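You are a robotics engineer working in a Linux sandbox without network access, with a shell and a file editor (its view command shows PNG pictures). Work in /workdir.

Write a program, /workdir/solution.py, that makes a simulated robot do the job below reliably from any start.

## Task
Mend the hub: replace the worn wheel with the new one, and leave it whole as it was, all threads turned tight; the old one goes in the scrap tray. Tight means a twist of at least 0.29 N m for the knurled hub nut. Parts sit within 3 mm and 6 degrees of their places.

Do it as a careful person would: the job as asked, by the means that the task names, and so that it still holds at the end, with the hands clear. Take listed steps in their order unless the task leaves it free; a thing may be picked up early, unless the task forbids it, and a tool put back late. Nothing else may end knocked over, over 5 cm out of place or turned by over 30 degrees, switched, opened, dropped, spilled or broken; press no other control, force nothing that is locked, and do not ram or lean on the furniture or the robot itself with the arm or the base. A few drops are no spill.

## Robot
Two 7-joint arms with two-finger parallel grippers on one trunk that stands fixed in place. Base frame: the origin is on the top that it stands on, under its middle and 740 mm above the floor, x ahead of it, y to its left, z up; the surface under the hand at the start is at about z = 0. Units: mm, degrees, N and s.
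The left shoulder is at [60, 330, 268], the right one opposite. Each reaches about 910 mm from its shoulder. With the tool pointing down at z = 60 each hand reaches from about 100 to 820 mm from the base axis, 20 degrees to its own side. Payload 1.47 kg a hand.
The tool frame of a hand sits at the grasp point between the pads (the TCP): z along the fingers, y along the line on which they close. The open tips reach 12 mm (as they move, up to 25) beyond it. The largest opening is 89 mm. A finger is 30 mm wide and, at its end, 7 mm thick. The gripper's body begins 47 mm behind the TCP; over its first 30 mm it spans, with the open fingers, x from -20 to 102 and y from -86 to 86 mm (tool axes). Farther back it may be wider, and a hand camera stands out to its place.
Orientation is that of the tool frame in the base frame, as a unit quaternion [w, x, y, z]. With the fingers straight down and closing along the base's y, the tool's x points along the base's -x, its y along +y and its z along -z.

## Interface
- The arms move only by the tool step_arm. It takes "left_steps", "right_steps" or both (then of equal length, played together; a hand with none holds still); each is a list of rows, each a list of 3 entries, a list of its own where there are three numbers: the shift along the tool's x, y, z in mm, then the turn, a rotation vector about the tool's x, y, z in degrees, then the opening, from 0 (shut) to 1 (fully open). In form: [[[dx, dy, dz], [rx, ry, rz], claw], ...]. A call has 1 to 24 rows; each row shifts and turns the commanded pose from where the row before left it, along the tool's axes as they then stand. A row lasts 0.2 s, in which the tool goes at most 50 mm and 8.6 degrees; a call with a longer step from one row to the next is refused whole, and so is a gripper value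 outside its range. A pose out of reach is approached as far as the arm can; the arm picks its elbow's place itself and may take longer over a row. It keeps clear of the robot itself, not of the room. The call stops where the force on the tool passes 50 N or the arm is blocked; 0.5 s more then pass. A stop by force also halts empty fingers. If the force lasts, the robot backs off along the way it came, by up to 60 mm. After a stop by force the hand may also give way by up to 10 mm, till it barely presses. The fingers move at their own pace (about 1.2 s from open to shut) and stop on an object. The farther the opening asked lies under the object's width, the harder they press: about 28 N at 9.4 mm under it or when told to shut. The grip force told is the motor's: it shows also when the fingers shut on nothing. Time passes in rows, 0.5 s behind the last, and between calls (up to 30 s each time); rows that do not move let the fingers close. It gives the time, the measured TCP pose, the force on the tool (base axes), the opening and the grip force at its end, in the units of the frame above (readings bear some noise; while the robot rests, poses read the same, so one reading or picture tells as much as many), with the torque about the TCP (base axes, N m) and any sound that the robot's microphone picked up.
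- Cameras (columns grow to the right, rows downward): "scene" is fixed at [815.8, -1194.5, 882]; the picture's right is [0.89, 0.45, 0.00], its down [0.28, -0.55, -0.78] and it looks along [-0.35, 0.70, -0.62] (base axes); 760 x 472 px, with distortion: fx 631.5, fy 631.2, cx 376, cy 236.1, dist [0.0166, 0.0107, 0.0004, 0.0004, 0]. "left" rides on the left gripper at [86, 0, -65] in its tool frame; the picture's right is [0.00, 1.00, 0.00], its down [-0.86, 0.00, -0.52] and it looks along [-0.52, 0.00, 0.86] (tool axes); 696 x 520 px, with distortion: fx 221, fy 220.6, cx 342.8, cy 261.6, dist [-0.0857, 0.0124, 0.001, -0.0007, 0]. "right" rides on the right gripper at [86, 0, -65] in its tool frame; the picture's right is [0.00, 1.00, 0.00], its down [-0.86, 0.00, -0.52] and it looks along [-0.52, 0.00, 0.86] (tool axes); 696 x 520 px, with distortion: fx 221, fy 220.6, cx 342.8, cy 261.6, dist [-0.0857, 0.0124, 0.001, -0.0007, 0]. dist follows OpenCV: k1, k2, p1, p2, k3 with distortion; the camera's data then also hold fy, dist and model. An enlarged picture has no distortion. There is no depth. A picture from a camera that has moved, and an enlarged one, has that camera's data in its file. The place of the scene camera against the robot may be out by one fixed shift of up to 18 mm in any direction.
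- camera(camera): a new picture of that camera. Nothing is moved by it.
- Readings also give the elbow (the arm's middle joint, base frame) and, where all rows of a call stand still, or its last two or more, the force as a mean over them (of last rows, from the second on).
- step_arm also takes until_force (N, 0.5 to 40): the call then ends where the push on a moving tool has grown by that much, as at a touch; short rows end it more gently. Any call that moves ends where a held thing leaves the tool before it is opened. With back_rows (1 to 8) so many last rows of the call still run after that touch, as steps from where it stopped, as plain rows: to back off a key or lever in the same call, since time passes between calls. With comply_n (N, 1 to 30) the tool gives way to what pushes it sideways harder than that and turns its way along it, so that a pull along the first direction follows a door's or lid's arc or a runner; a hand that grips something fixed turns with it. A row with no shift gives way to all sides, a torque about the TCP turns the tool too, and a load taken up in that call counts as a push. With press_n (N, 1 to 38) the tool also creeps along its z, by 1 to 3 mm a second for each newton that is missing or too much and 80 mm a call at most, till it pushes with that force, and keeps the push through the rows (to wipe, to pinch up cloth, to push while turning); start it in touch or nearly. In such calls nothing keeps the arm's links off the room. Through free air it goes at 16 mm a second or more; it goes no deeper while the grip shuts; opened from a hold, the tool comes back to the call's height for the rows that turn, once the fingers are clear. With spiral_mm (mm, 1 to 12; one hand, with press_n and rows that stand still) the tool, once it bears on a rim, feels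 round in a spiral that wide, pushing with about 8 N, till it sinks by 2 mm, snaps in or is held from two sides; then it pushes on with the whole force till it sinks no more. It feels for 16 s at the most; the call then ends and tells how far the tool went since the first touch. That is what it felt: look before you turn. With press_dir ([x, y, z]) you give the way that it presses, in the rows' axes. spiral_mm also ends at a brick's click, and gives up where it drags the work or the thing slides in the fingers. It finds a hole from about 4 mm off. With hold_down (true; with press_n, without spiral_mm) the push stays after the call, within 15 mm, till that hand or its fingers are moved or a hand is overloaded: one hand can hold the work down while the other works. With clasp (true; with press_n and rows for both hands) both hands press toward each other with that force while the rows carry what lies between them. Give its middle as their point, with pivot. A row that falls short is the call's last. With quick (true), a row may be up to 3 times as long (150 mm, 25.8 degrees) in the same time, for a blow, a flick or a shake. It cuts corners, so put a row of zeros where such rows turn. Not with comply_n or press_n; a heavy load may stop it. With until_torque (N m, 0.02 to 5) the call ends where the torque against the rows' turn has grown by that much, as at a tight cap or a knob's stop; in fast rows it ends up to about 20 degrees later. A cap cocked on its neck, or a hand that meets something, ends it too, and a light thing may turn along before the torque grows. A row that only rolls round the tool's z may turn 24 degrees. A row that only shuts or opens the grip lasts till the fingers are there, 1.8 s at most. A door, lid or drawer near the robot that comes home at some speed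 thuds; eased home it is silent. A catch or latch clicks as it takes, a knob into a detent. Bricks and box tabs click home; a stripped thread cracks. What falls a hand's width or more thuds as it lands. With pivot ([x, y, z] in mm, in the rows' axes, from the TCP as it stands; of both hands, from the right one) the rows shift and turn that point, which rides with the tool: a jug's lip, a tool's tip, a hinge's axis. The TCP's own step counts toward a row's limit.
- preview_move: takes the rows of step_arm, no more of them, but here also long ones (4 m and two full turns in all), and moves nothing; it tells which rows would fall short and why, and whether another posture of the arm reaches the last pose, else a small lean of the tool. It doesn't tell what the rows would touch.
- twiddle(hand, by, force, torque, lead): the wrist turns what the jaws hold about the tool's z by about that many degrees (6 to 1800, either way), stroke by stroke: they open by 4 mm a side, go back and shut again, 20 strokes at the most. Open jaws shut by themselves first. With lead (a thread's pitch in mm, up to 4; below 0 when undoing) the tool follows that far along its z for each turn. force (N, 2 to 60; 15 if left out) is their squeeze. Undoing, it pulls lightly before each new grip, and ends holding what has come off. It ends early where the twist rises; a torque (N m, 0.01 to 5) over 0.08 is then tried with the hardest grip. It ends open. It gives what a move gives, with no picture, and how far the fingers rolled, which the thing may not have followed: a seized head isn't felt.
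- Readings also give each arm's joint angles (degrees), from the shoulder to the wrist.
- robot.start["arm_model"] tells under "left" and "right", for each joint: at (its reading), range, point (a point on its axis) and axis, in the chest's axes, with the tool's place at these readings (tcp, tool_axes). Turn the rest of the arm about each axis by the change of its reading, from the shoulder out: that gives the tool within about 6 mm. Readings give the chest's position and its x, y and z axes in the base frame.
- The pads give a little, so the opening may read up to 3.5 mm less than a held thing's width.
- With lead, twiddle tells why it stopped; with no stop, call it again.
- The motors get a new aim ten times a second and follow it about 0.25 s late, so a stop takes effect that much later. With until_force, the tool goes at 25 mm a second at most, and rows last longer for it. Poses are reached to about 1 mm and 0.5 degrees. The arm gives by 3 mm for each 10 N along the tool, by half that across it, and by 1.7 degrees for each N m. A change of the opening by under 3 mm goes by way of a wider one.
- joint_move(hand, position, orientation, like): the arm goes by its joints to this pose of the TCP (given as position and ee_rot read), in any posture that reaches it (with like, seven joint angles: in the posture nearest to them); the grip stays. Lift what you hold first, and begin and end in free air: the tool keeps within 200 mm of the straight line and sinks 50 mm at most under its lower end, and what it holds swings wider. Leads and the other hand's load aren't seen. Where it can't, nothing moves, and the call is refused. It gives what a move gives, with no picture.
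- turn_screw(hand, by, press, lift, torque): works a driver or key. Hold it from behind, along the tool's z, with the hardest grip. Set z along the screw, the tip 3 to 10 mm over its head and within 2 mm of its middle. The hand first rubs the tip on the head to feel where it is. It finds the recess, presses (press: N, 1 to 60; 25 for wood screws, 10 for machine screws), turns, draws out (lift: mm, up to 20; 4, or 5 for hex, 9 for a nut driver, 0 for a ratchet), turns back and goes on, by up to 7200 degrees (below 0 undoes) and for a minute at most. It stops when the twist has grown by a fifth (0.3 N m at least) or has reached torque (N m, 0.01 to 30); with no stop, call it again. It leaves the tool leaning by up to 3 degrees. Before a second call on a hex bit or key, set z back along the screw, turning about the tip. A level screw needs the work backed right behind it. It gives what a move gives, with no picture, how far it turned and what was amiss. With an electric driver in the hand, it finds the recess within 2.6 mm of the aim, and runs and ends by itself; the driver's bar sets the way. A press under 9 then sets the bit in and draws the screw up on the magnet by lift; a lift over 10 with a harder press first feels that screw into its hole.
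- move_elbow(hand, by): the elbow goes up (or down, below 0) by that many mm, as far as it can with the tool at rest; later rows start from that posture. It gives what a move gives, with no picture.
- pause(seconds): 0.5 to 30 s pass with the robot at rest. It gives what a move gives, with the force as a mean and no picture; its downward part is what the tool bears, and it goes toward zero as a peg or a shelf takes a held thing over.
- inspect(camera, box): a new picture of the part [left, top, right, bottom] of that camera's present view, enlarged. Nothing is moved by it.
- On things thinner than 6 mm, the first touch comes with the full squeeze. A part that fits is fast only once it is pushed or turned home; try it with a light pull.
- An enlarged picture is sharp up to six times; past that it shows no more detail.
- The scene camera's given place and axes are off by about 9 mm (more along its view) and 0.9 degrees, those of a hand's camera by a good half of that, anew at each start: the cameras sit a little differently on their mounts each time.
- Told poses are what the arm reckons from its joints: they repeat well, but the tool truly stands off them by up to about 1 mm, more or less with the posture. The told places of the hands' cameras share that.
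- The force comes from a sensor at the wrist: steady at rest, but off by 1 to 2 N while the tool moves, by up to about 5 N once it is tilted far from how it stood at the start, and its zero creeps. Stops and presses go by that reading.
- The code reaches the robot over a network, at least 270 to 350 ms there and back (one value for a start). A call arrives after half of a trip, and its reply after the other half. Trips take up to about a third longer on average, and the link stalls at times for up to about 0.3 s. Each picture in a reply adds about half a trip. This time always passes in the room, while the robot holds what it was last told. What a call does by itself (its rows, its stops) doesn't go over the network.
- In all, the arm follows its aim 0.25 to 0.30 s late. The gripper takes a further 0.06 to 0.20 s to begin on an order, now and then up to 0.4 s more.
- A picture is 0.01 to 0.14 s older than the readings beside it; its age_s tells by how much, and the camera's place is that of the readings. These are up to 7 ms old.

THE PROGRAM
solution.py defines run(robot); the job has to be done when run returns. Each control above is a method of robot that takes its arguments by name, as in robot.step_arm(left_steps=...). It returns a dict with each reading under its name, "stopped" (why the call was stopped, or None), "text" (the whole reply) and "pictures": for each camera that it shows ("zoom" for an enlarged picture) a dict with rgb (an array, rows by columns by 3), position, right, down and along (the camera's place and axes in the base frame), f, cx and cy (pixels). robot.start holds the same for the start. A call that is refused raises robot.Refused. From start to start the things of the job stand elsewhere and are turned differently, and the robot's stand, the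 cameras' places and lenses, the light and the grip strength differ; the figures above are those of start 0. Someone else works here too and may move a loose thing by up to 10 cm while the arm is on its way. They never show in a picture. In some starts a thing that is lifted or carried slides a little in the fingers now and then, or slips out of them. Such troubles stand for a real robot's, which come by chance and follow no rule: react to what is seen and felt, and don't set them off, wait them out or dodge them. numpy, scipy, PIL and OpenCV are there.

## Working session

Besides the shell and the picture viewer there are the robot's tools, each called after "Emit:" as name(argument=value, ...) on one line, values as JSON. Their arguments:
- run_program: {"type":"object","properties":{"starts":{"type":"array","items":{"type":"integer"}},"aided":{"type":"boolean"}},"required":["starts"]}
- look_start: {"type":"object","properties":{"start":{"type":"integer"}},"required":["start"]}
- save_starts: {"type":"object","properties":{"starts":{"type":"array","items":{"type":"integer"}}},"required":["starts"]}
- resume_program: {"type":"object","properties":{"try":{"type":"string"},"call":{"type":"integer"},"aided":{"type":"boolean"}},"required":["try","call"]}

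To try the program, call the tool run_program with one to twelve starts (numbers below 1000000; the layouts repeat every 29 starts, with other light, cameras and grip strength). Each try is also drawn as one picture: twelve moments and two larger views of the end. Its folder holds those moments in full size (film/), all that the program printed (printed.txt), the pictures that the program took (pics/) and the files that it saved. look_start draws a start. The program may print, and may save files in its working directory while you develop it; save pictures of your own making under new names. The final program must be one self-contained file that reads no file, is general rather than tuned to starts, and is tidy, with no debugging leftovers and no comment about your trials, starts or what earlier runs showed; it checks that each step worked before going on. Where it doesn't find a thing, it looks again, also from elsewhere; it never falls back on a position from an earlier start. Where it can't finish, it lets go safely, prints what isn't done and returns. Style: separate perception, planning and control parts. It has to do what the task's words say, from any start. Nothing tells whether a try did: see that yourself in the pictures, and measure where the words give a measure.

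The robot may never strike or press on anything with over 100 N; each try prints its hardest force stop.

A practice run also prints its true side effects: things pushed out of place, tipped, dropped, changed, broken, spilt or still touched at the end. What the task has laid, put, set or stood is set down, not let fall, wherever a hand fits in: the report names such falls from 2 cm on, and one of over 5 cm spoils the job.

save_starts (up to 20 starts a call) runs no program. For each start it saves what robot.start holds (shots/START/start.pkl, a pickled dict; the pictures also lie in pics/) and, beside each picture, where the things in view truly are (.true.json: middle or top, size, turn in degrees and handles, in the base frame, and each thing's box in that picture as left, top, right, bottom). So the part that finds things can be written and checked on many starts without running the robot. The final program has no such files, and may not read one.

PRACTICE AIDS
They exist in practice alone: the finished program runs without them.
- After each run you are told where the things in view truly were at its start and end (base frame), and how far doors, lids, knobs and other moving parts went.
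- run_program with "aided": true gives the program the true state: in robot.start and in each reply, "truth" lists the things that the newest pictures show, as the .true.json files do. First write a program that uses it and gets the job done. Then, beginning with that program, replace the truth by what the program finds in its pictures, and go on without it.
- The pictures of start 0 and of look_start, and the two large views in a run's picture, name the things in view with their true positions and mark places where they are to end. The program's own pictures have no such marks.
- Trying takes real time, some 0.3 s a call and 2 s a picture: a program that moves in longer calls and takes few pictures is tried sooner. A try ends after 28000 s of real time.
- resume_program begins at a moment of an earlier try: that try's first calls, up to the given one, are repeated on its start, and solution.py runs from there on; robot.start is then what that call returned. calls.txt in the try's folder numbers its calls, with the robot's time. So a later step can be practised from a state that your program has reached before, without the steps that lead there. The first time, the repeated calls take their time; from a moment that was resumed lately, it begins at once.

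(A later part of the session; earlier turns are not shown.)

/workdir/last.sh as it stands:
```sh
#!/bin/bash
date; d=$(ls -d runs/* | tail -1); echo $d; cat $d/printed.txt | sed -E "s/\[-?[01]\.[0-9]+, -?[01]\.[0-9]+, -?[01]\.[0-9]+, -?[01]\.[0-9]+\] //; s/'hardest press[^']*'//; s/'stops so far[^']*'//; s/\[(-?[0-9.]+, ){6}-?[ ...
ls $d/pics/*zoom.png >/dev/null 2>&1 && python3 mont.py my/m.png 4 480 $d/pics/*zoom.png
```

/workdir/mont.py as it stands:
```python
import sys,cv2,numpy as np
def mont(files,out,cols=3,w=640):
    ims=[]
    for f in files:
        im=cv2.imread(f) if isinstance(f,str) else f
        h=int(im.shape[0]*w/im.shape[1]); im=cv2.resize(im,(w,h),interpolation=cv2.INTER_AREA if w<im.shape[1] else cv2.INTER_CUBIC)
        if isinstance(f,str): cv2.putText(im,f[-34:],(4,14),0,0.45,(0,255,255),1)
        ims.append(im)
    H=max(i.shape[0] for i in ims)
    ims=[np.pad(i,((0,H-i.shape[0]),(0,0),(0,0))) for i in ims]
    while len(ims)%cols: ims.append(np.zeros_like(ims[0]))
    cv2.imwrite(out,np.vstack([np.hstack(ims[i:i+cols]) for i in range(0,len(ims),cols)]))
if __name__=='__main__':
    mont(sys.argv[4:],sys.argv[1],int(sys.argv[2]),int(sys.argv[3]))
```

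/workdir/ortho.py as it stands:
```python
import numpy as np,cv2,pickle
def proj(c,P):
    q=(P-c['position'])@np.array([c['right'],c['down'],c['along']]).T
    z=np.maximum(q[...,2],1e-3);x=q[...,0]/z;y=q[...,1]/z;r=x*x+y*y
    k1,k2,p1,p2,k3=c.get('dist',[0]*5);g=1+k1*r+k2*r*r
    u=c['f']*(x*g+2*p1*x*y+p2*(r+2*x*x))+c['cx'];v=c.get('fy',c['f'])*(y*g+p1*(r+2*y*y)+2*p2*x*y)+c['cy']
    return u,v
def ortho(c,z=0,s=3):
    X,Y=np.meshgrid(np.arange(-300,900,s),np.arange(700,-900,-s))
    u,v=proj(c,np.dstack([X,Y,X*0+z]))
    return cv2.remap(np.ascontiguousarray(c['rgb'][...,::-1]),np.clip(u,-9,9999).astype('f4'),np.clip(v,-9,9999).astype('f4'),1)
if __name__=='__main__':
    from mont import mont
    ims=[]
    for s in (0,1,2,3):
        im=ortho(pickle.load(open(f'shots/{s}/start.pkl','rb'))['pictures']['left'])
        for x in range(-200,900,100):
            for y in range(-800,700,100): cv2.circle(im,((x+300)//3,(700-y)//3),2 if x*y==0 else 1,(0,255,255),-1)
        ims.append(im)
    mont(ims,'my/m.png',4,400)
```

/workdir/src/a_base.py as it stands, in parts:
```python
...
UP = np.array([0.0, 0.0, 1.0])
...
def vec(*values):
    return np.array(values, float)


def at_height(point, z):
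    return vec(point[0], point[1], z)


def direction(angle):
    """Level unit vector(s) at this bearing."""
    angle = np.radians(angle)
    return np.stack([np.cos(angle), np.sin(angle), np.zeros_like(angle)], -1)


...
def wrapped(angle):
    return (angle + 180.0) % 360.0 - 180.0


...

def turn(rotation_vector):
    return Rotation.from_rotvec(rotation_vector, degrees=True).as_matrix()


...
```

View /workdir/my/m.png

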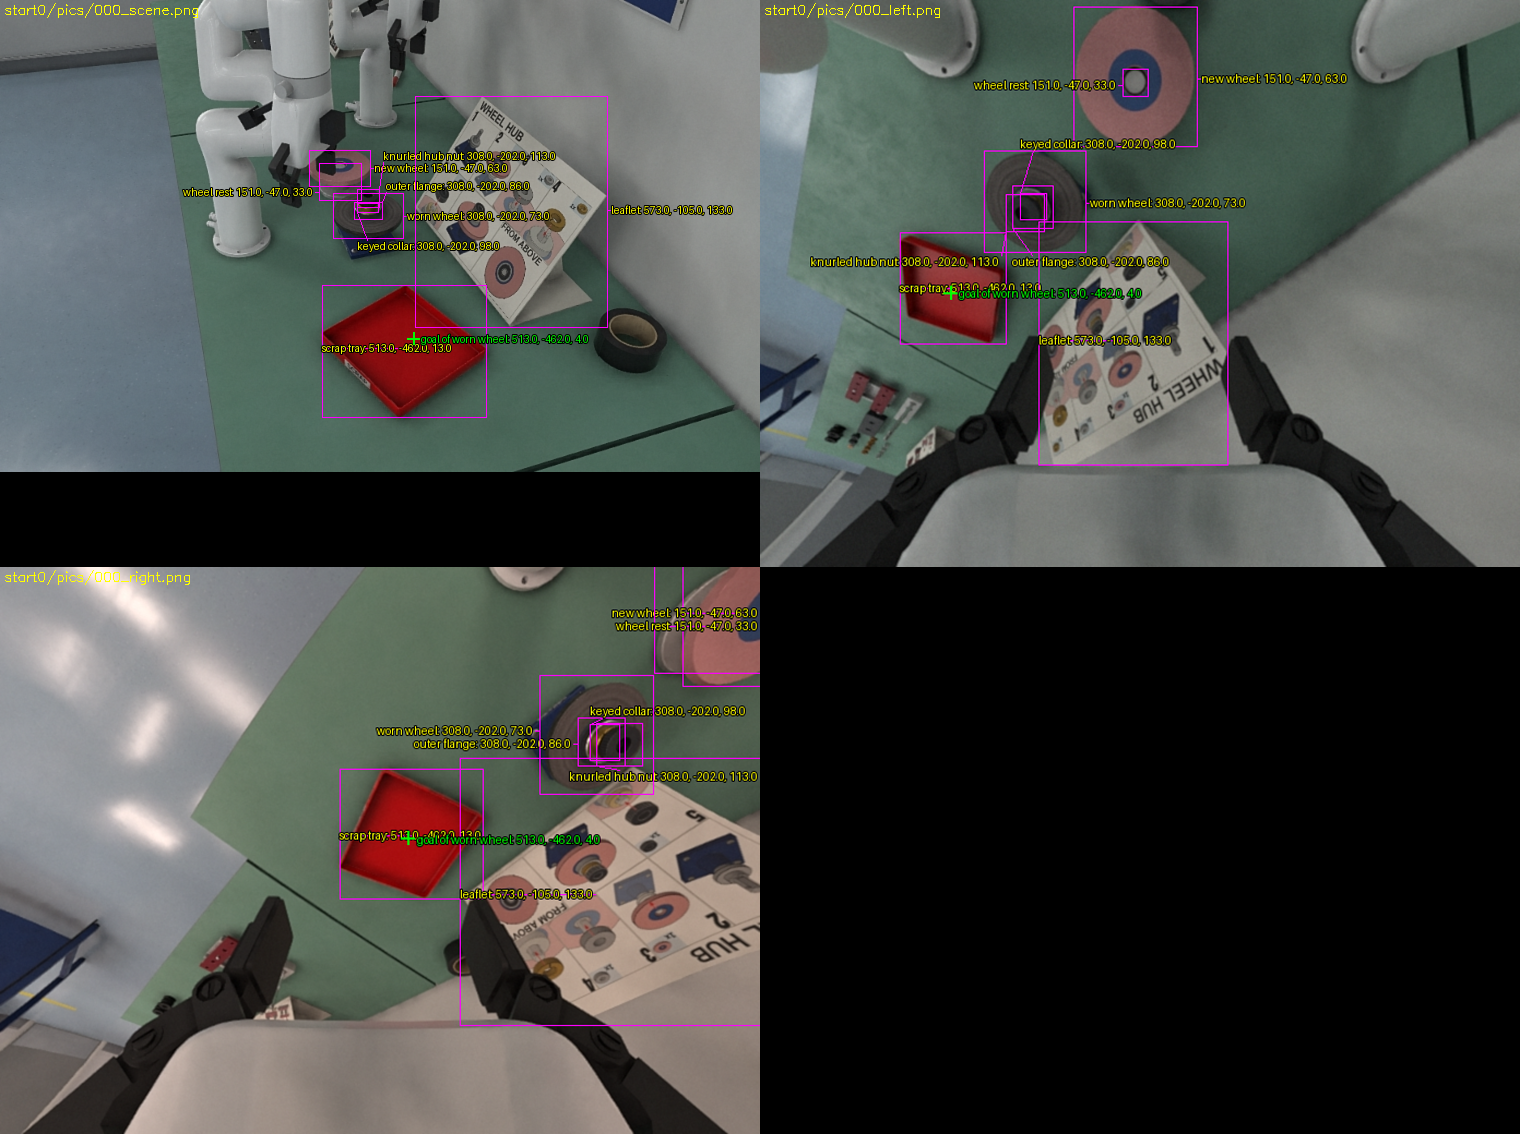

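```bash
cd /workdir && cat > lay.py <<'E'
import json,pickle,numpy as np
def layout(s):
    th={}
    for c in ['scene','left','right']:
        for t in json.load(open(f'shots/{s}/pics/000_{c}.true.json'))['things']: th[t['name']]=t
    return th
def start(s): return pickle.load(open(f'shots/{s}/start.pkl','rb'))
if __name__=='__main__':
  for s in range(33):
    th=layout(s); d=start(s)
    g=lambda n:(tuple(int(x) for x in th[n]['centre'][:2])+(int(th[n]['yaw']),)) if n in th else None
    print(s,'hub',g('worn wheel'),'new',g('new wheel') and g('new wheel')[:2],'tray',g('scrap tray'),'leaf',g('leaflet'),[ (n[:5],g(n)[:2]) for n in th if n not in('worn wheel','new wheel','scrap tray','leaflet','scrap','wheel rest','outer flange','keyed collar','knurled hub nut')],np.round(d['left_position']).astype(int),np.round(d['right_position']).astype(int))
E
python3 lay.py; python3 -c "
from lay import *
d=start(0)
print(d.keys())
print(d['arm_model']['left'])
print(d['pictures']['left'].keys())
"
```

```text
0 hub (308, -202, -45) new (151, -47) tray (513, -462, -24) leaf (573, -105, -41) [] [317 -46 375] [ 376 -528  364]
1 hub (308, -131, -45) new (161, 49) tray (459, -426, -49) leaf (563, -13, -47) [] [392  -2 397] [ 462 -477  353]
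2 hub (225, -110, -90) new (125, 133) tray (294, -438, -104) leaf (520, -37, -101) [('duct ', (580, -560))] [384 -75 329] [ 437 -468  355]
3 hub (275, -160, -90) new (155, 100) tray (355, -441, -56) leaf (515, -42, -89) [('duct ', (630, -610))] [463 -14 337] [ 428 -509  345]
4 hub (308, -202, -45) new (91, -142) tray (473, -448, -48) leaf (457, 69, -50) [] [317 -46 402] [ 343 -409  344]
5 hub (308, -202, -45) new (180, -54) tray (537, -395, -67) leaf (416, 56, -30) [] [384 -77 307] [ 391 -493  402]
6 hub (308, -202, -45) new (94, -153) tray (497, -428, -44) leaf (581, -95, -49) [] [390 -34 332] [ 366 -526  320]
7 hub (237, -131, -45) new (150, 96) tray (406, -327, -44) leaf (495, -21, -49) [] [463  11 304] [ 368 -422  367]
8 hub (308, -131, -45) new (215, 60) tray (423, -336, -23) leaf (555, 82, -49) [] [463  -7 342] [ 332 -322  352]
9 hub (343, -166, -45) new (170, -55) tray (525, -352, -81) leaf (546, 56, -54) [] [320 -24 407] [ 435 -452  309]
10 hub (308, -202, -45) new (190, 16) tray (468, -369, -31) leaf (585, -100, -43) [] [319 -32 385] [ 323 -424  373]
11 hub (308, -202, -45) new (213, 8) tray (494, -374, -65) leaf (471, 60, -36) [] [319 -26 402] [ 439 -497  346]
12 hub (237, -131, -45) new (82, 137) tray (363, -380, -67) leaf (494, -8, -52) [] [463 -18 334] [ 406 -496  311]
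13 hub (308, -202, -45) new (172, 55) tray (493, -460, -49) leaf (490, 21, -48) [] [462  -6 320] [ 386 -524  360]
14 hub (225, -110, -90) new (109, 149) tray (291, -398, -94) leaf (541, -88, -89) [('duct ', (580, -560))] [320 -25 389] [ 410 -438  383]
15 hub (308, -202, -45) new (182, -49) tray (506, -413, -28) leaf (472, 18, -36) [] [384 -73 318] [ 383 -507  339]
16 hub (343, -166, -45) new (122, -108) tray (447, -371, -73) leaf (600, -45, -54) [] [391 -17 370] [ 319 -396  372]
17 hub (343, -166, -45) new (218, 32) tray (535, -372, -48) leaf (557, 43, -44) [] [389 -46 328] [ 335 -384  404]
18 hub (272, -96, -45) new (90, 113) tray (488, -213, -58) leaf (579, 62, -46) [] [382  82 312] [ 321 -224  390]
19 hub (308, -202, -45) new (178, 62) tray (403, -461, -16) leaf (537, -73, -50) [] [463 -20 324] [ 357 -533  326]
20 hub (308, -202, -45) new (131, -76) tray (520, -474, -75) leaf (445, 35, -27) [] [316 -53 375] [ 354 -400  357]
21 hub (308, -202, -45) new (93, -143) tray (413, -400, -29) leaf (478, 15, -35) [] [391 -27 369] [ 427 -487  358]
22 hub (275, -160, -90) new (174, 134) tray None leaf (549, -135, -98) [] [391 -18 393] [ 186 -710  381]
23 hub (308, -131, -45) new (94, 104) tray (534, -349, -36) leaf (550, -4, -50) [] [490  35 356] [ 434 -410  372]
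24 hub (237, -131, -45) new (127, 121) tray (325, -344, -30) leaf (519, 49, -47) [] [463 -12 305] [ 427 -437  357]
25 hub (225, -110, -90) new (105, 158) tray (268, -333, -85) leaf (538, -155, -88) [('duct ', (580, -560))] [462  11 373] [ 436 -431  304]
26 hub (225, -110, -90) new (228, 210) tray (280, -350, -73) leaf (535, -25, -89) [('duct ', (580, -560))] [463   7 371] [ 428 -469  322]
27 hub (225, -110, -90) new (101, 167) tray (256, -453, -102) leaf (507, -25, -88) [('duct ', (580, -560))] [391 -11 380] [ 336 -442  362]
28 hub (308, -202, -45) new (121, -100) tray (576, -360, -30) leaf (425, 63, -30) [] [392  -7 380] [ 434 -330  356]
29 hub (308, -202, -45) new (151, -47) tray (513, -462, -24) leaf (573, -105, -41) [] [462 -16 299] [ 370 -396  375]
30 hub (308, -131, -45) new (161, 49) tray (459, -426, -49) leaf (563, -13, -47) [] [463   6 361] [ 346 -468  406]
31 hub (225, -110, -90) new (125, 133) tray (294, -438, -104) leaf (520, -37, -101) [('duct ', (580, -560))] [389 -41 315] [ 356 -533  354]
32 hub (275, -160, -90) new (155, 100) tray (355, -441, -56) leaf (515, -42, -89) [] [462 -32 335] [ 338 -438  352]
dict_keys(['stopped', 'text', 'time', 'left_position', 'left_ee_rot', 'left_ft_force', 'left_wrist_torque', 'left_gripper_width', 'left_grip_force', 'left_joint angles', 'left_elbow', 'right_position', 'right_ee_rot', 'right_ft_force', 'right_wrist_torque', 'right_gripper_width', 'right_grip_force', 'right_joint angles', 'right_elbow', 'chest position', 'chest axes', 'pictures', 'arm_model'])
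{'at': [46.71, -3.81, 8.53, 97.0, 0.56, 86.77, -124.86], 'range': [[-175.0, 175.0], [-116.0, 118.0], [-175.0, 175.0], [-3.0, 181.0], [-175.0, 175.0], [-95.0, 178.0], [-175.0, 175.0]], 'point': [[60.0, 330.0, 0.0], [60.0, 330.0, 0.0], [46.7, 344.2, 292.4], [76.5, 301.1, 295.8], [273.6, 16.3, 353.8], [273.6, 16.3, 353.8], [317.0, -46.0, 256.8]], 'axis': [[0.0, 0.0, -1.0], [0.7279, 0.6857, 0.0], [0.0455, -0.0483, -0.9978], [0.8213, 0.5705, 0.0098], [-0.57, 0.8197, 0.0565], [0.821, 0.5709, 0.0001], [0.0, -0.0002, 1.0]], 'slides': [False, False, False, False, False, False, False], 'tcp': [317.0, -46.0, 107.0], 'tool_axes': [[-1.0, 0.0009, 0.0], [0.0009, 1.0, 0.0002], [0.0, 0.0002, -1.0]]}
dict_keys(['position', 'right', 'down', 'along', 'f', 'cx', 'cy', 'fy', 'dist', 'model', 'age_s', 'rgb'])
```

```bash
cd /workdir && cut -c1-230 runs/007_start6/printed.txt | head -40; ls runs/007_start6/pics | head; cat runs/003_start0/pics/*zoom.json | head -c 900
```

```text
left (([200, 0, 60], 0, 4), ([0, 0, 60], 0, 20)) 
   left hand would fall short: row 13, 14, 15, 16, 17, 18, 19, 20, 21, 22, 23, 24 (row 13: the arm would meet the robot's body; short by 6.0 mm and 0.0 degrees; no clear posture reaches the last pose from here) ['stopped', 'left h
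left (([150, 0, 200], 0, 4), ([-50, 0, 200], 0, 20)) 
   left hand would fall short: row 12, 13, 14, 15, 16, 17, 18, 19, 20, 21, 22, 23, 24 (row 12: the arm would meet the robot's body; short by 10.0 mm and 0.0 degrees; no clear posture reaches the last pose from here) ['stopped', 'l
left (([260, 330, 65], 90, 4), ([60, 330, 65], 90, 20)) 
   left hand would fall short: row 9, 10, 11, 12, 13, 14, 15, 16, 17, 18, 19, 20, 21, 22, 23, 24 (row 9: joint 2, 4 at its end (1 is at the shoulder); short by 11.0 mm and 0.0 degrees; no clear posture reaches the last pose from h
left (([260, 330, 65], 150, 4), ([60, 330, 65], 150, 20)) 
   left hand would fall short: row 9, 10, 11, 12, 13, 14, 15, 16, 17, 18, 19, 20, 21, 22, 23, 24 (row 9: joint 2, 4 at its end (1 is at the shoulder); short by 11.0 mm and 0.0 degrees; no clear posture reaches the last pose from h
left (([360, 330, 65], 45, 4), ([160, 330, 65], 45, 20)) 
   left hand would fall short: row 19, 20, 21, 22, 23, 24 (row 19: joint 2, 4 at its end (1 is at the shoulder); short by 12.0 mm and 0.0 degrees; no clear posture reaches the last pose from here) ['stopped', 'left hand would fall
go [ 300. -100.  375.] 3.4 left [299.7, -99.9, 375.2] [0.0, 0.26, 0.966, -0.001] F [0.5, -0.8, 0.3] T [0.12, 0.07, 0.0] w 88.8 0.0 [48.0, 3.8, 13.4, 88.4, -0.8, 87.9, -148.6] None []
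right (([516.5, -225, 375], 150, 4), ([343.3, -125, 375], 150, 20)) 
   right hand would fall short: row 21, 22, 23, 24 (row 21: the arm would meet the other arm; short by 10.0 mm and 0.0 degrees; no clear posture reaches the last pose from here; it does with the tool turned by [7.0, 13.0, 0.0] deg
right (([516.5, -225, 375], 150, 4),) 
   every row is in reach ['stopped', 'every row is in reach', 'truth', 'pictures']
go [350.  50. 375.] 5.8 left [349.7, 50.4, 375.2] [-0.001, 0.259, 0.966, -0.001] F [0.6, -0.5, 0.5] T [0.07, 0.07, 0.0] w 88.8 0.1 [39.3, -14.0, 3.9, 107.3, 1.1, 86.6, -167.0] None []
right (([566.5, -75, 375], 150, 4), ([393.3, 25, 375], 150, 20)) 
   right hand would fall short: row 21, 22, 23, 24 (row 21: the arm would meet the other arm; short by 6.0 mm and 0.0 degrees; no clear posture reaches the last pose from here; it does with the tool turned by [-4.0, 14.0, 0.0] deg
time: 10.4
left_position: [308.0, -201.9, 299.7]
left_ee_rot: [-0.001, 0.843, -0.538, 0.001]
left_ft_force: [0.2, 0.3, 0.1]
left_wrist_torque: [-0.05, 0.03, 0.0]
left_gripper_width: 88.8
left_grip_force: 0.1
left_joint angles: [64.3, 22.5, 1.0, 75.7, -0.5, 81.8, 0.2]
left_elbow: [129.2, 185.0, 519.0]
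right_position: [366.2, -525.7, 319.7]
right_ee_rot: [0.0, 0.001, 1.0, 0.0]
right_ft_force: [-0.3, 0.0, 0.2]
right_wrist_torque: [0.0, -0.04, 0.01]
right_gripper_width: 88.8
right_grip_force: 0.1
right_joint angles: [-60.1, -24.6, 22.2, 123.8, 9.2, 79.4, 138.6]
right_elbow: [38.0, -253.1, 555.1]
chest position: [0.1, 0.0, 268.0]
chest axes: [[1.0, 0.0, 0.0], [0.0, 1.0, 0.0], [0.0, 0.0, 1.0]]
time: 12.4
left_position: [308.1, -201.9, 299.9]
left_ee_rot: [0.0, 0.843, -0.538, 0.001]
000_left.json
000_left.png
000_right.json
000_right.png
000_scene.json
000_scene.png
{"position": [815.8, -1194.5, 882.0], "right": [0.8929, 0.4502, 0.0], "down": [0.2798, -0.5549, -0.7835], "along": [-0.3527, 0.6996, -0.6214], "f": 1243.5, "cx": 107.0, "cy": 287.5, "age_s": 0.044}{"position": [815.8, -1194.5, 882.0], "right": [0.8929, 0.4502, 0.0], "down": [0.2798, -0.5549, -0.7835], "along": [-0.3527, 0.6996, -0.6214], "f": 3509.7, "cx": 413.1, "cy": 311.8, "age_s": 0.049}{"position": [84.2, -47.3, 263.8], "right": [0.0028, 1.0, 0.0011], "down": [0.8563, -0.0029, 0.5164], "along": [0.5164, -0.0004, -0.8563], "f": 716.6, "cx": 339.6, "cy": 522.5, "age_s": 0.037}{"position": [332.9, -337.0, 361.1], "right": [-0.7546, 0.6562, 0.0038], "down": [0.4129, 0.4703, 0.78], "along": [0.5101, 0.5902, -0.6257], "f": 455.9, "cx": 513.8, "cy": 368.3, "age_s": 0.028}{"position": [332.8, -337.0, 360.9], "right": [-0.7545, 0.6563, 0.0037], "down": [0.4131, 0.4705, 0.7797], "along": [0.5
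```

```bash
cd /workdir && cat runs/010_start0/printed.txt | sed -E "s/\[-?[01]\.[0-9]+, -?[01]\.[0-9]+, -?[01]\.[0-9]+, -?[01]\.[0-9]+\] //; s/'hardest press[^']*'//; s/'stops so far[^']*'//; s/\[(-?[0-9.]+, ){6}-?[0-9.]+\]//" | cut -c1-170 | tail -40; sed -n '/^def run/,$p' solution.py
```

```text
jm 212.1 right [335.0, -372.4, 199.4] F [-0.4, 0.2, 0.5] T [-0.07, -0.04, -0.04] w 88.8 0.1   [, ]
grip 213.6 right [335.1, -372.5, 199.4] F [-0.3, 0.3, 0.6] T [-0.09, -0.04, -0.04] w 70.8 0.0   [, ]
go [ 332.  -373.    53.2] 215.3 right [332.0, -373.1, 52.8] F [-0.2, 0.0, 0.6] T [-0.06, -0.03, -0.03] w 70.8 0.1   [, ]
go [ 332.  -373.    28.2] 219.7 right [331.9, -373.1, 28.1] F [1.3, 0.3, 1.0] T [-0.09, -0.04, -0.02] w 71.2 0.6   [, ]
grip 221.9 right [332.4, -373.3, 29.5] F [2.2, 0.4, 4.3] T [-0.09, 0.2, 0.01] w 61.2 26.7   [, ]
go [ 332.  -373.    46.2] 226.2 right [331.9, -373.3, 46.3] F [-0.6, 0.4, -4.3] T [-0.1, -0.29, -0.07] w 60.0 23.4   [, ]
  TRUTH [('worn wheel', [286.0, -371.0, 20.0], -45.0, 2)]
 238.0 right [332.0, -373.3, 46.3] F [-0.4, 0.2, -4.0] T [-0.1, -0.25, -0.05] w 60.0 23.4   [, ]
  TRUTH [('worn wheel', [286.0, -371.0, 20.0], -44.0, 2)]
go [ 332.  -373.    26.2] 241.4 right [332.1, -372.4, 32.8] F [-1.0, 0.0, -2.1] T [0.01, 0.0, -0.02] w 59.5 23.1  stopped in row 11 (right hand): the force on the tool ch
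  TRUTH [('worn wheel', [286.0, -371.0, 8.0], -44.0, 1)]
grip 243.4 right [332.4, -372.5, 32.9] F [0.0, -0.1, 0.9] T [-0.07, -0.01, -0.01] w 71.5 0.1   [, ]
go [ 332.  -373.    68.2] 245.8 right [330.9, -373.1, 68.6] F [-0.2, 0.3, 0.6] T [-0.09, -0.02, -0.03] w 71.5 0.1   [, ]
go [ 326.  -374.6   53.2] 247.6 right [325.0, -374.3, 53.5] F [-0.4, 0.6, 0.1] T [-0.08, -0.05, -0.02] w 71.5 0.0   [, ]
go [ 326.  -374.6   28.2] 251.9 right [326.0, -375.4, 28.1] F [1.0, 0.1, 1.7] T [-0.09, -0.08, -0.03] w 72.0 1.3   [, ]
grip 254.0 right [326.6, -375.2, 30.8] F [2.3, 2.3, 6.3] T [0.12, -0.13, -0.12] w 62.0 25.7   [, ]
go [ 326.  -374.6   46.2] 257.7 right [325.2, -375.3, 45.8] F [-0.4, 0.0, -5.0] T [0.04, -0.26, -0.03] w 58.5 26.8   [, ]
  TRUTH [('worn wheel', [281.0, -379.0, 17.0], -37.0, 3)]
 269.5 right [325.3, -375.6, 45.9] F [0.0, -0.1, -4.1] T [0.01, -0.2, -0.01] w 58.5 26.8   [, ]
  TRUTH [('worn wheel', [281.0, -379.0, 17.0], -37.0, 3)]
go [ 326.  -374.6   26.2] 272.4 right [326.0, -375.5, 36.3] F [-0.7, 0.6, -1.7] T [-0.03, 0.01, -0.06] w 58.0 26.7  stopped in row 8 (right hand): the force on the tool c
  TRUTH [('worn wheel', [281.0, -379.0, 8.0], -37.0, 1)]
grip 274.3 right [325.8, -375.4, 36.5] F [0.0, 0.7, 0.4] T [-0.11, 0.0, -0.01] w 72.0 0.0   [, ]
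go [ 326.  -374.6   68.2] 276.6 right [324.5, -374.2, 67.5] F [0.0, -0.1, 0.4] T [0.01, 0.01, 0.0] w 72.0 0.0   [, ]
go [ 320.  -379.    48.3] 278.5 right [319.5, -379.1, 48.1] F [-0.3, -0.1, 0.2] T [0.02, -0.04, 0.0] w 72.0 0.0   [, ]
go [ 320.  -379.    23.3] 282.8 right [319.7, -378.9, 23.4] F [-0.2, 0.1, 0.2] T [0.0, -0.03, 0.0] w 72.0 0.0   [, ]
grip 284.9 right [319.9, -378.7, 23.9] F [-2.7, 0.2, 14.1] T [0.1, 0.72, -0.01] w 68.5 27.4   [, ]
go [ 320.  -379.    41.3] 288.5 right [319.7, -378.3, 41.3] F [-0.4, -0.2, -4.0] T [0.04, -0.25, 0.0] w 68.5 26.9   [, ]
  TRUTH [('worn wheel', [279.0, -378.0, 24.0], -37.0, 0)]
 300.2 right [319.7, -378.3, 41.3] F [-0.3, 0.3, -4.9] T [-0.03, -0.23, 0.0] w 68.5 27.0   [, ]
  TRUTH [('worn wheel', [279.0, -378.0, 24.0], -37.0, 0)]
go [ 320.  -379.    21.3] 303.7 right [319.7, -378.8, 23.8] F [-0.4, -0.3, -3.2] T [0.05, -0.26, 0.0] w 68.5 27.0  stopped in row 11 (right hand): the force on the tool c
  TRUTH [('worn wheel', [279.0, -378.0, 7.0], -37.0, 0)]
grip 305.8 right [320.1, -379.0, 23.0] F [0.6, 0.3, -2.0] T [-0.1, -0.09, -0.02] w 70.8 0.0   [, ]
go [ 320.  -379.    63.3] 308.3 right [319.8, -378.6, 62.0] F [0.0, -0.2, -4.3] T [0.03, -0.19, -0.01] w 70.8 0.1   [, ]
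def run(robot):
    b=B(robot); Z=V(0,0,1); O=[0,0,0]
    h='right'
    def where():
        t=[x for x in robot.camera(camera='right')['truth'] if x['name']=='worn wheel'][0]['centre']; return V(t[0],t[1],0)
    S=where()
    def pose(hd,tau,depth,off):
        M=O_(hd,-tau); y=M[:,1]
        t=np.radians(tau); mid=min(15*np.cos(t),depth*(1/np.tan(t+1e-6)-np.tan(t))/2)
        corner=S+Z*(13-depth)-U(hd)*mid+y*off
        return corner-M@V(-15,0,20.3),M
    hd=90
    p,M=pose(hd,35,9,42)
    b.jm(h,p+Z*170,M,[-40,-20,0,140,40,60,-110]); b.grip(h,.8)
    for tau,depth in ((35,10),(20,9),(0,10)):
        p,M=pose(hd,tau,depth,39)
        b.go(h,p+Z*25,M)
        b.zoom(h,S+Z*10,40)
        b.go(h,p,step=2,hold=2,until_force=6)
        if b.r['stopped'] and b.pose(h)[0][2]>p[2]+4:
            b.go(h,p+Z*25,step=5); continue
        b.grip(h,0); b.zoom(h,S+Z*10,40); b.zoom('scene',S,80)
        b.go(h,p+Z*18,step=3,hold=3); b.truth('worn'); b.zoom('scene',S+Z*20,80)
        b.r=robot.pause(seconds=10); b.show(h); b.truth('worn')
        b.go(h,p-Z*2,step=2,hold=3,until_force=7); b.truth('worn')
        b.grip(h,.8)
        b.go(h,p+Z*40,step=5); S=where()
```

```bash
cd /workdir && ls runs/003_start0/pics/*zoom.png runs/008_start0/pics/*zoom.png runs/006_start0/pics/*zoom.png | wc -l; python3 mont.py my/m.png 5 380 $(ls runs/003_start0/pics/*zoom.png | tail -n +3) $(ls runs/008_start0/pics/*zoom.png | head -14)
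```

```text
29
```

View /workdir/my/m.png

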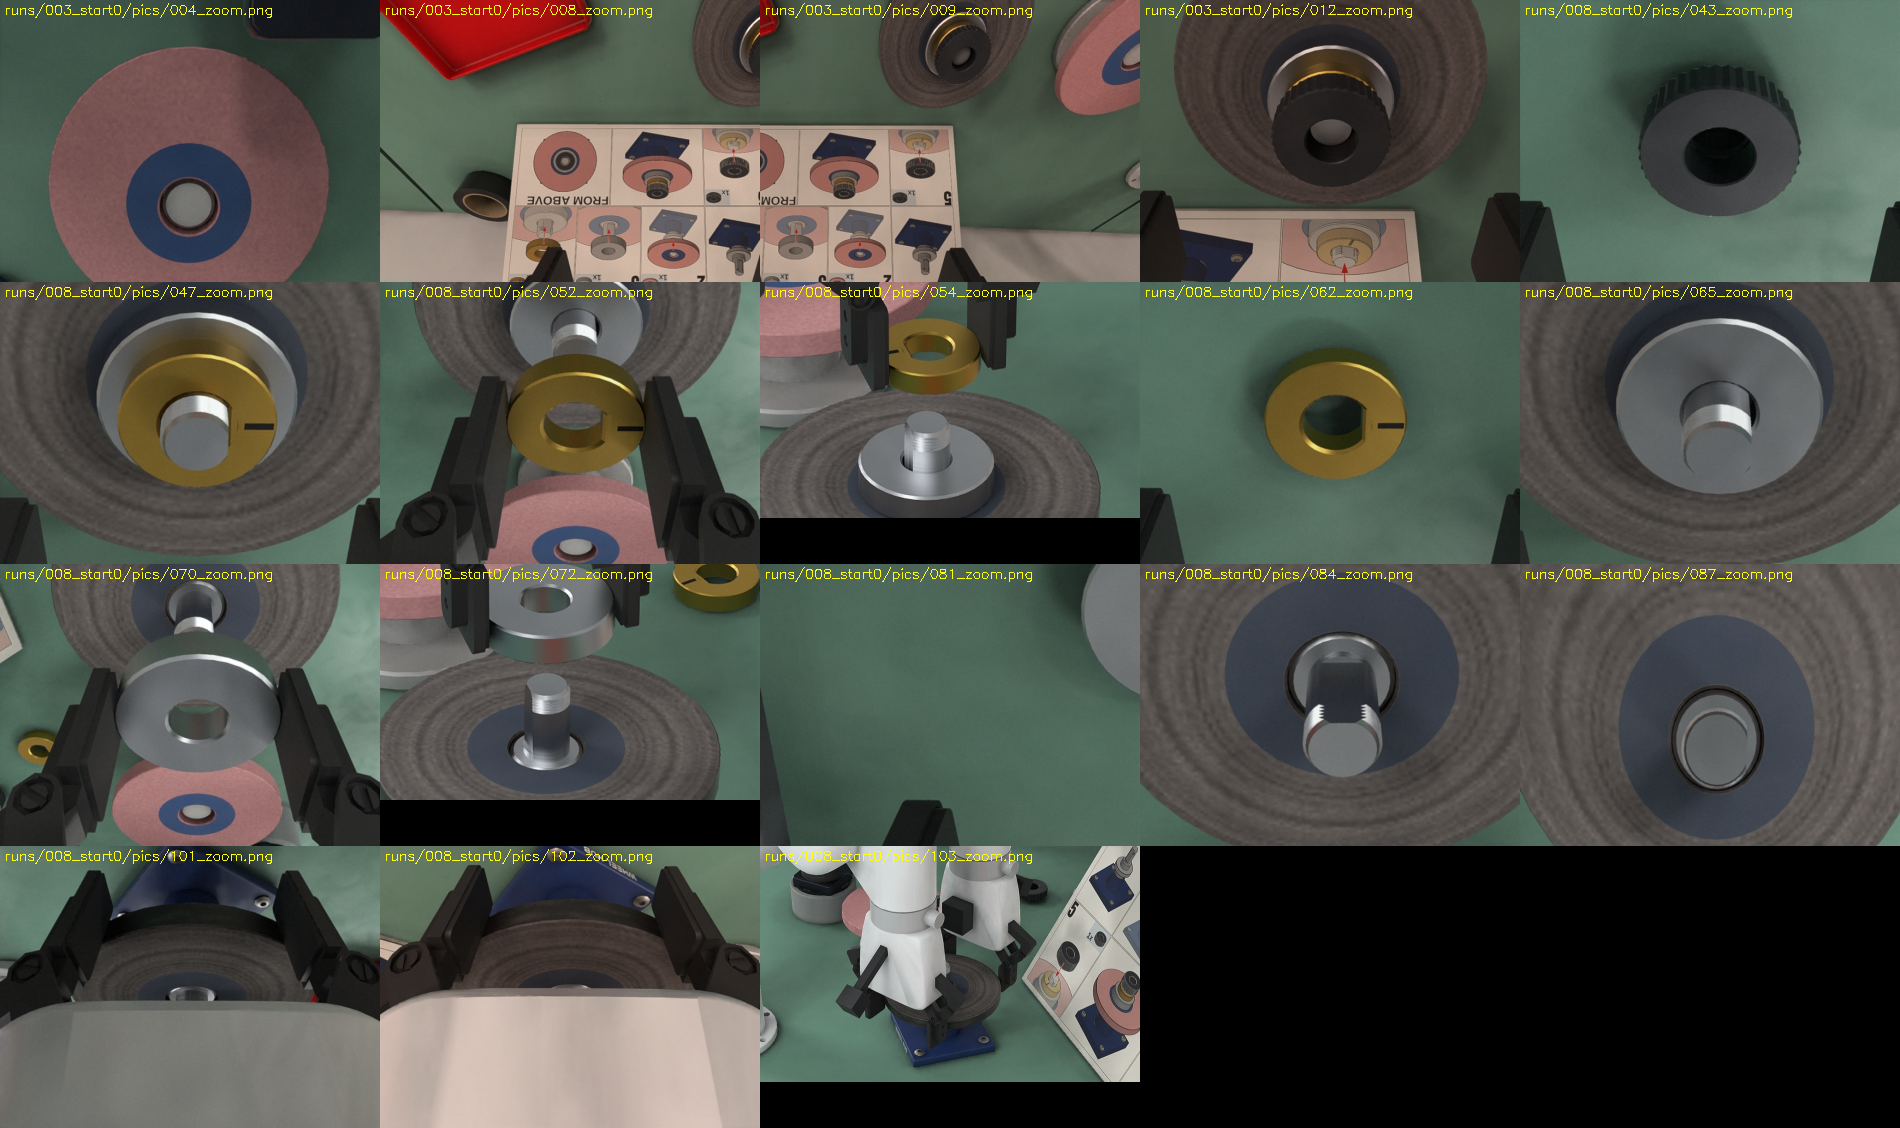

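```bash
cd /workdir && python3 - <<'E'
import re
s=open('src/a_base.py').read()
i=s.index('def turn(')
s=s[:i]+'''def turn(rotation_vectors):
    return Rotation.from_rotvec(rotation_vectors, degrees=True).as_matrix()


def pose(point, heading, lean=0.0):
    """A hand's pose: the TCP, the bearing of the camera's side and how far that is raised."""
    return vec(*point[:3], heading, lean)


def shifted(hand_pose, shift):
    return hand_pose + vec(*shift, 0, 0)


def raised_to(hand_pose, z):
    return pose(at_height(hand_pose, z), *hand_pose[3:])


def tool_axes(poses):
    """The tool's x, y and z as columns, for one pose or many."""
    heading, lean = poses[..., 3:4], poses[..., 4:5]
    return turn(heading * UP) @ turn(lean * vec(0, -1, 0)) @ np.diag([1.0, -1.0, -1.0])


def tip_reach(opening):
    """How far the fingertips stand beyond the TCP; they swing on 55 mm links."""
    return float(np.sqrt(55.0 ** 2 - (opening / 2 - 8.9) ** 2) - 30.0)

'''
open('src/a_base.py','w').write(s)
E
cat > src/c_arm.py <<'E'

# =============================================================================
# Planning
# =============================================================================

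class Arm:
    """Kinematics and bulk of one arm, for many postures at once."""

    # Spheres round the hand: centre in the tool frame, and radius.
    HAND = np.array([
        [0, 0, -200, 44], [-8, 0, -160, 48], [-10, 14, -115, 44], [-10, -14, -115, 44],
        [0, 28, -78, 31], [0, -28, -78, 31], [0, 65, -60, 22], [0, -65, -60, 22],
        [0, 56, -28, 18], [0, -56, -28, 18], [0, 48, -2, 15], [0, -48, -2, 15],
        [92, 0, -72, 24], [60, 0, -100, 14]], float)

    def __init__(self, side, start):
        model = start["arm_model"][side]
        chest, axes = np.array(start["chest position"]), np.array(start["chest axes"])
        self.mirror = 1.0 if side == "right" else -1.0
        self.zero = np.array(model["at"], float)
        self.limits = np.array(model["range"], float)
        self.points = chest + np.array(model["point"]) @ axes
        self.axes = np.array(model["axis"]) @ axes
        self.axes /= np.linalg.norm(self.axes, axis=1, keepdims=True)
        self.tcp = chest + np.array(model["tcp"]) @ axes
        self.tool = (np.array(model["tool_axes"]) @ axes).T
        self.shoulder = self.points[1]

    def frames(self, joints):
        """TCP, tool axes, and each joint's point and axis."""
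        rotation = np.tile(np.eye(3), (len(joints), 1, 1))
        offset = np.zeros((len(joints), 3))
        points, axes = [], []
        for point, axis, angle in zip(self.points, self.axes, (joints - self.zero).T):
            points.append(rotation @ point + offset)
            axes.append(rotation @ axis)
            rotation = rotation @ turn(angle[:, None] * axis)
            offset = points[-1] - rotation @ point
        return (rotation @ self.tcp + offset, rotation @ self.tool,
                np.stack(points, 1), np.stack(axes, 1))

    def unwound(self, poses):
        """The poses with their headings counted within the wrist's one turn."""
        poses = np.array(poses, float)
        out = poses[..., :2] - self.shoulder[:2]
        middle = np.degrees(np.arctan2(out[..., 1], out[..., 0]))
        poses[..., 3] = middle + wrapped(poses[..., 3] - middle)
        return poses

    def step_toward(self, joints, poses):
        """The least change of the joints that goes to the poses, and the gap before it."""
        tcp, tool, points, axes = self.frames(joints)
        twist = Rotation.from_matrix(tool_axes(poses) @ tool.swapaxes(1, 2)).as_rotvec()
        error = np.hstack([(poses[:, :3] - tcp) / 1000, twist])
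        rates = np.concatenate([np.cross(axes, tcp[:, None] - points) / 1000, axes], 2)
        normal = rates.swapaxes(1, 2) @ rates + 1e-4 * np.eye(6)
        change = (rates @ np.linalg.solve(normal, error[..., None]))[..., 0]
        return joints + np.degrees(change), 1000 * np.linalg.norm(error[:, :3], axis=1)

    def postures(self, joints, start, poses, steps=12):
        """The joints at each of the poses, come to straight from start, and their misses."""
        joints = np.tile(joints, (len(poses), 1))
        for share in np.minimum(np.arange(1, steps + 3) / steps, 1):
            joints, miss = self.step_toward(joints, start + (poses - start) * share)
        return joints, miss

    def follow(self, joints, path):
        """The joints along one finely divided path, and their misses."""
        joints, passed, misses = joints[None], [], []
        for target in path:
            for _ in range(2):
                joints, miss = self.step_toward(joints, target[None])
            passed.append(joints[0])
            misses.append(miss[0])
        return np.array(passed), np.array(misses)

    def joint_margin(self, joints):
        return np.minimum(joints - self.limits[:, 0], self.limits[:, 1] - joints)

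    def spheres(self, joints):
        """Centres and radii of spheres that cover the moving links; the hand's come last."""
        tcp, tool, points, axes = self.frames(joints)
        shoulder, elbow, wrist = points[:, 1], points[:, 3], points[:, 4]
        upper, fore = -axes[:, 2], -axes[:, 4]
        crook = wrist - fore * np.sum((wrist - elbow) * fore, 1, keepdims=True)
        by_shoulder, by_elbow = self.mirror * axes[:, 1], -self.mirror * axes[:, 3]
        by_wrist = -self.mirror * axes[:, 5]
        links = [
            (shoulder + 90 * by_shoulder, 52), (shoulder + 90 * by_shoulder + 60 * upper, 50),
            (shoulder + 85 * by_shoulder + 120 * upper, 52), (shoulder + 130 * upper, 52),
            (shoulder + 200 * upper, 46), (shoulder + 260 * upper, 48),
            (elbow, 48), (elbow + 85 * by_elbow, 48),
            ((elbow + crook) / 2 + 40 * fore + 100 * by_elbow, 42),
            (crook + 90 * fore + 85 * by_elbow, 45), (crook + 100 * fore, 48),
            (crook + 165 * fore, 43), (crook + 230 * fore, 43),
            (crook + 245 * fore + 65 * by_wrist, 42), (wrist - 50 * fore + 75 * by_wrist, 38),
            (wrist + 65 * by_wrist, 42), (wrist, 42), (points[:, 6], 44)]
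        hand = tcp[:, None] + self.HAND[:, :3] @ tool.swapaxes(1, 2)
        centres = np.concatenate([np.stack([centre for centre, _ in links], 1), hand], 1)
        return centres, np.r_[[radius for _, radius in links], self.HAND[:, 3]]

E
cat src/a_base.py src/c_arm.py > sol_dev.py
cat > ov2.py <<'E'
from sol_dev import *
from lay import *
from ortho import proj
from mont import mont
ims=[]
for s,box in [(6,(90,60,490,380)),(7,(150,0,550,320)),(13,(60,0,660,472)),(24,(100,0,550,350))]:
    st=start(s); c=st['pictures']['scene']; im=cv2.resize(c['rgb'][...,::-1],None,fx=2,fy=2,interpolation=cv2.INTER_CUBIC)
    for h in('left','right'):
        a=Arm(h,st); C,r=a.spheres(a.zero[None])
        for p,rr in zip(C[0],r):
            u,v=proj(c,p); d=(p-c['position'])@c['along']; cv2.circle(im,(int(2*u),int(2*v)),int(2*rr*c['f']/d),(0,0,255),1)
    ims.append(im[2*box[1]:2*box[3],2*box[0]:2*box[2]])
mont(ims,'my/m.png',2,700)
st=start(0);a=Arm('left',st)
p0=a.unwound(pose(st['left_position'],180))
P=a.unwound([pose((60+r,330,65),90) for r in (300,260,230,200,190,180)]+[pose((308,-202,129),h) for h in(-220,-150,-65,20,90)])
q,m=a.postures(a.zero,p0,P); print(q.round(),m.round(1))
C,r=a.spheres(q); print((520-C@direction(45.)-r).min(1).round())
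E
python3 ov2.py
```

```text
[[ -15.  -14.   16.  163.    8.   31.   85.]
 [ -16.  -24.   20.  170.   15.   34.   80.]
 [ -16.  -33.   22.  175.   20.   37.   77.]
 [ -15.  -44.   24.  181.   24.   44.   75.]
 [ -14.  -49.   24.  183.   25.   46.   75.]
 [ -13.  -54.   25.  184.   26.   50.   75.]
 [  53.   29.   14.   96.   -8.   56. -150.]
 [  56.   28.   10.   96.   -6.   56.  -81.]
 [  60.   28.    6.   96.   -3.   56.    2.]
 [  64.   28.    1.   96.   -1.   56.   85.]
 [  67.   28.   -2.   96.    1.   56.  154.]] [0.  0.  0.  0.1 0.1 0.1 0.  0.  0.  0.  0. ]
[-57. -29.  -7.  14.  21.  28. 156. 162. 170. 177. 183.]
```

View /workdir/my/m.png

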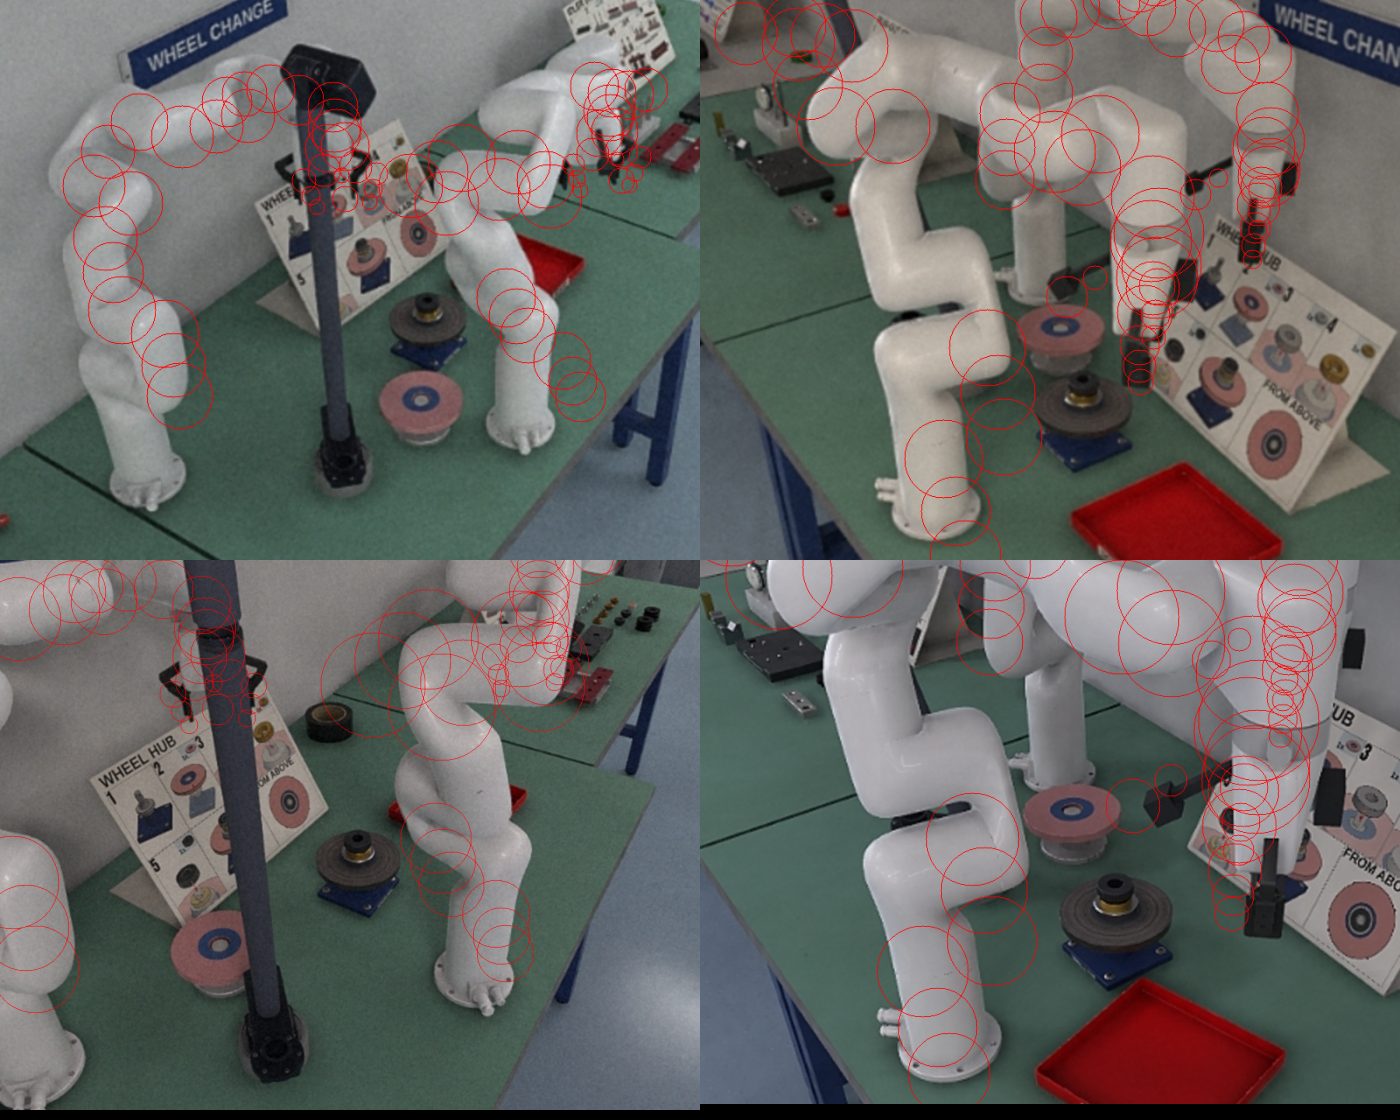

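```bash
cd /workdir && python3 - <<'E'
s=open('src/c_arm.py').read()
s=s.replace("upper, fore = -axes[:, 2], -axes[:, 4]","upper, fore = self.mirror * axes[:, 2], self.mirror * axes[:, 4]")
s=s.replace("[0, 0, -200, 44], [-8, 0, -160, 48], [-10, 14, -115, 44], [-10, -14, -115, 44],","[0, 0, -200, 44], [0, 0, -160, 44], [0, 0, -118, 48], [-42, 0, -112, 28],")
open('src/c_arm.py','w').write(s)
E
cat src/a_base.py src/c_arm.py > sol_dev.py; sed -i 's/for s,box in .*/for s,box in [(6,(90,60,490,380)),(7,(150,0,550,320)),(35,(120,60,640,472)),(33,(100,0,700,472))]:/' ov2.py; python3 ov2.py >/dev/null
```

```text
(no output)
```

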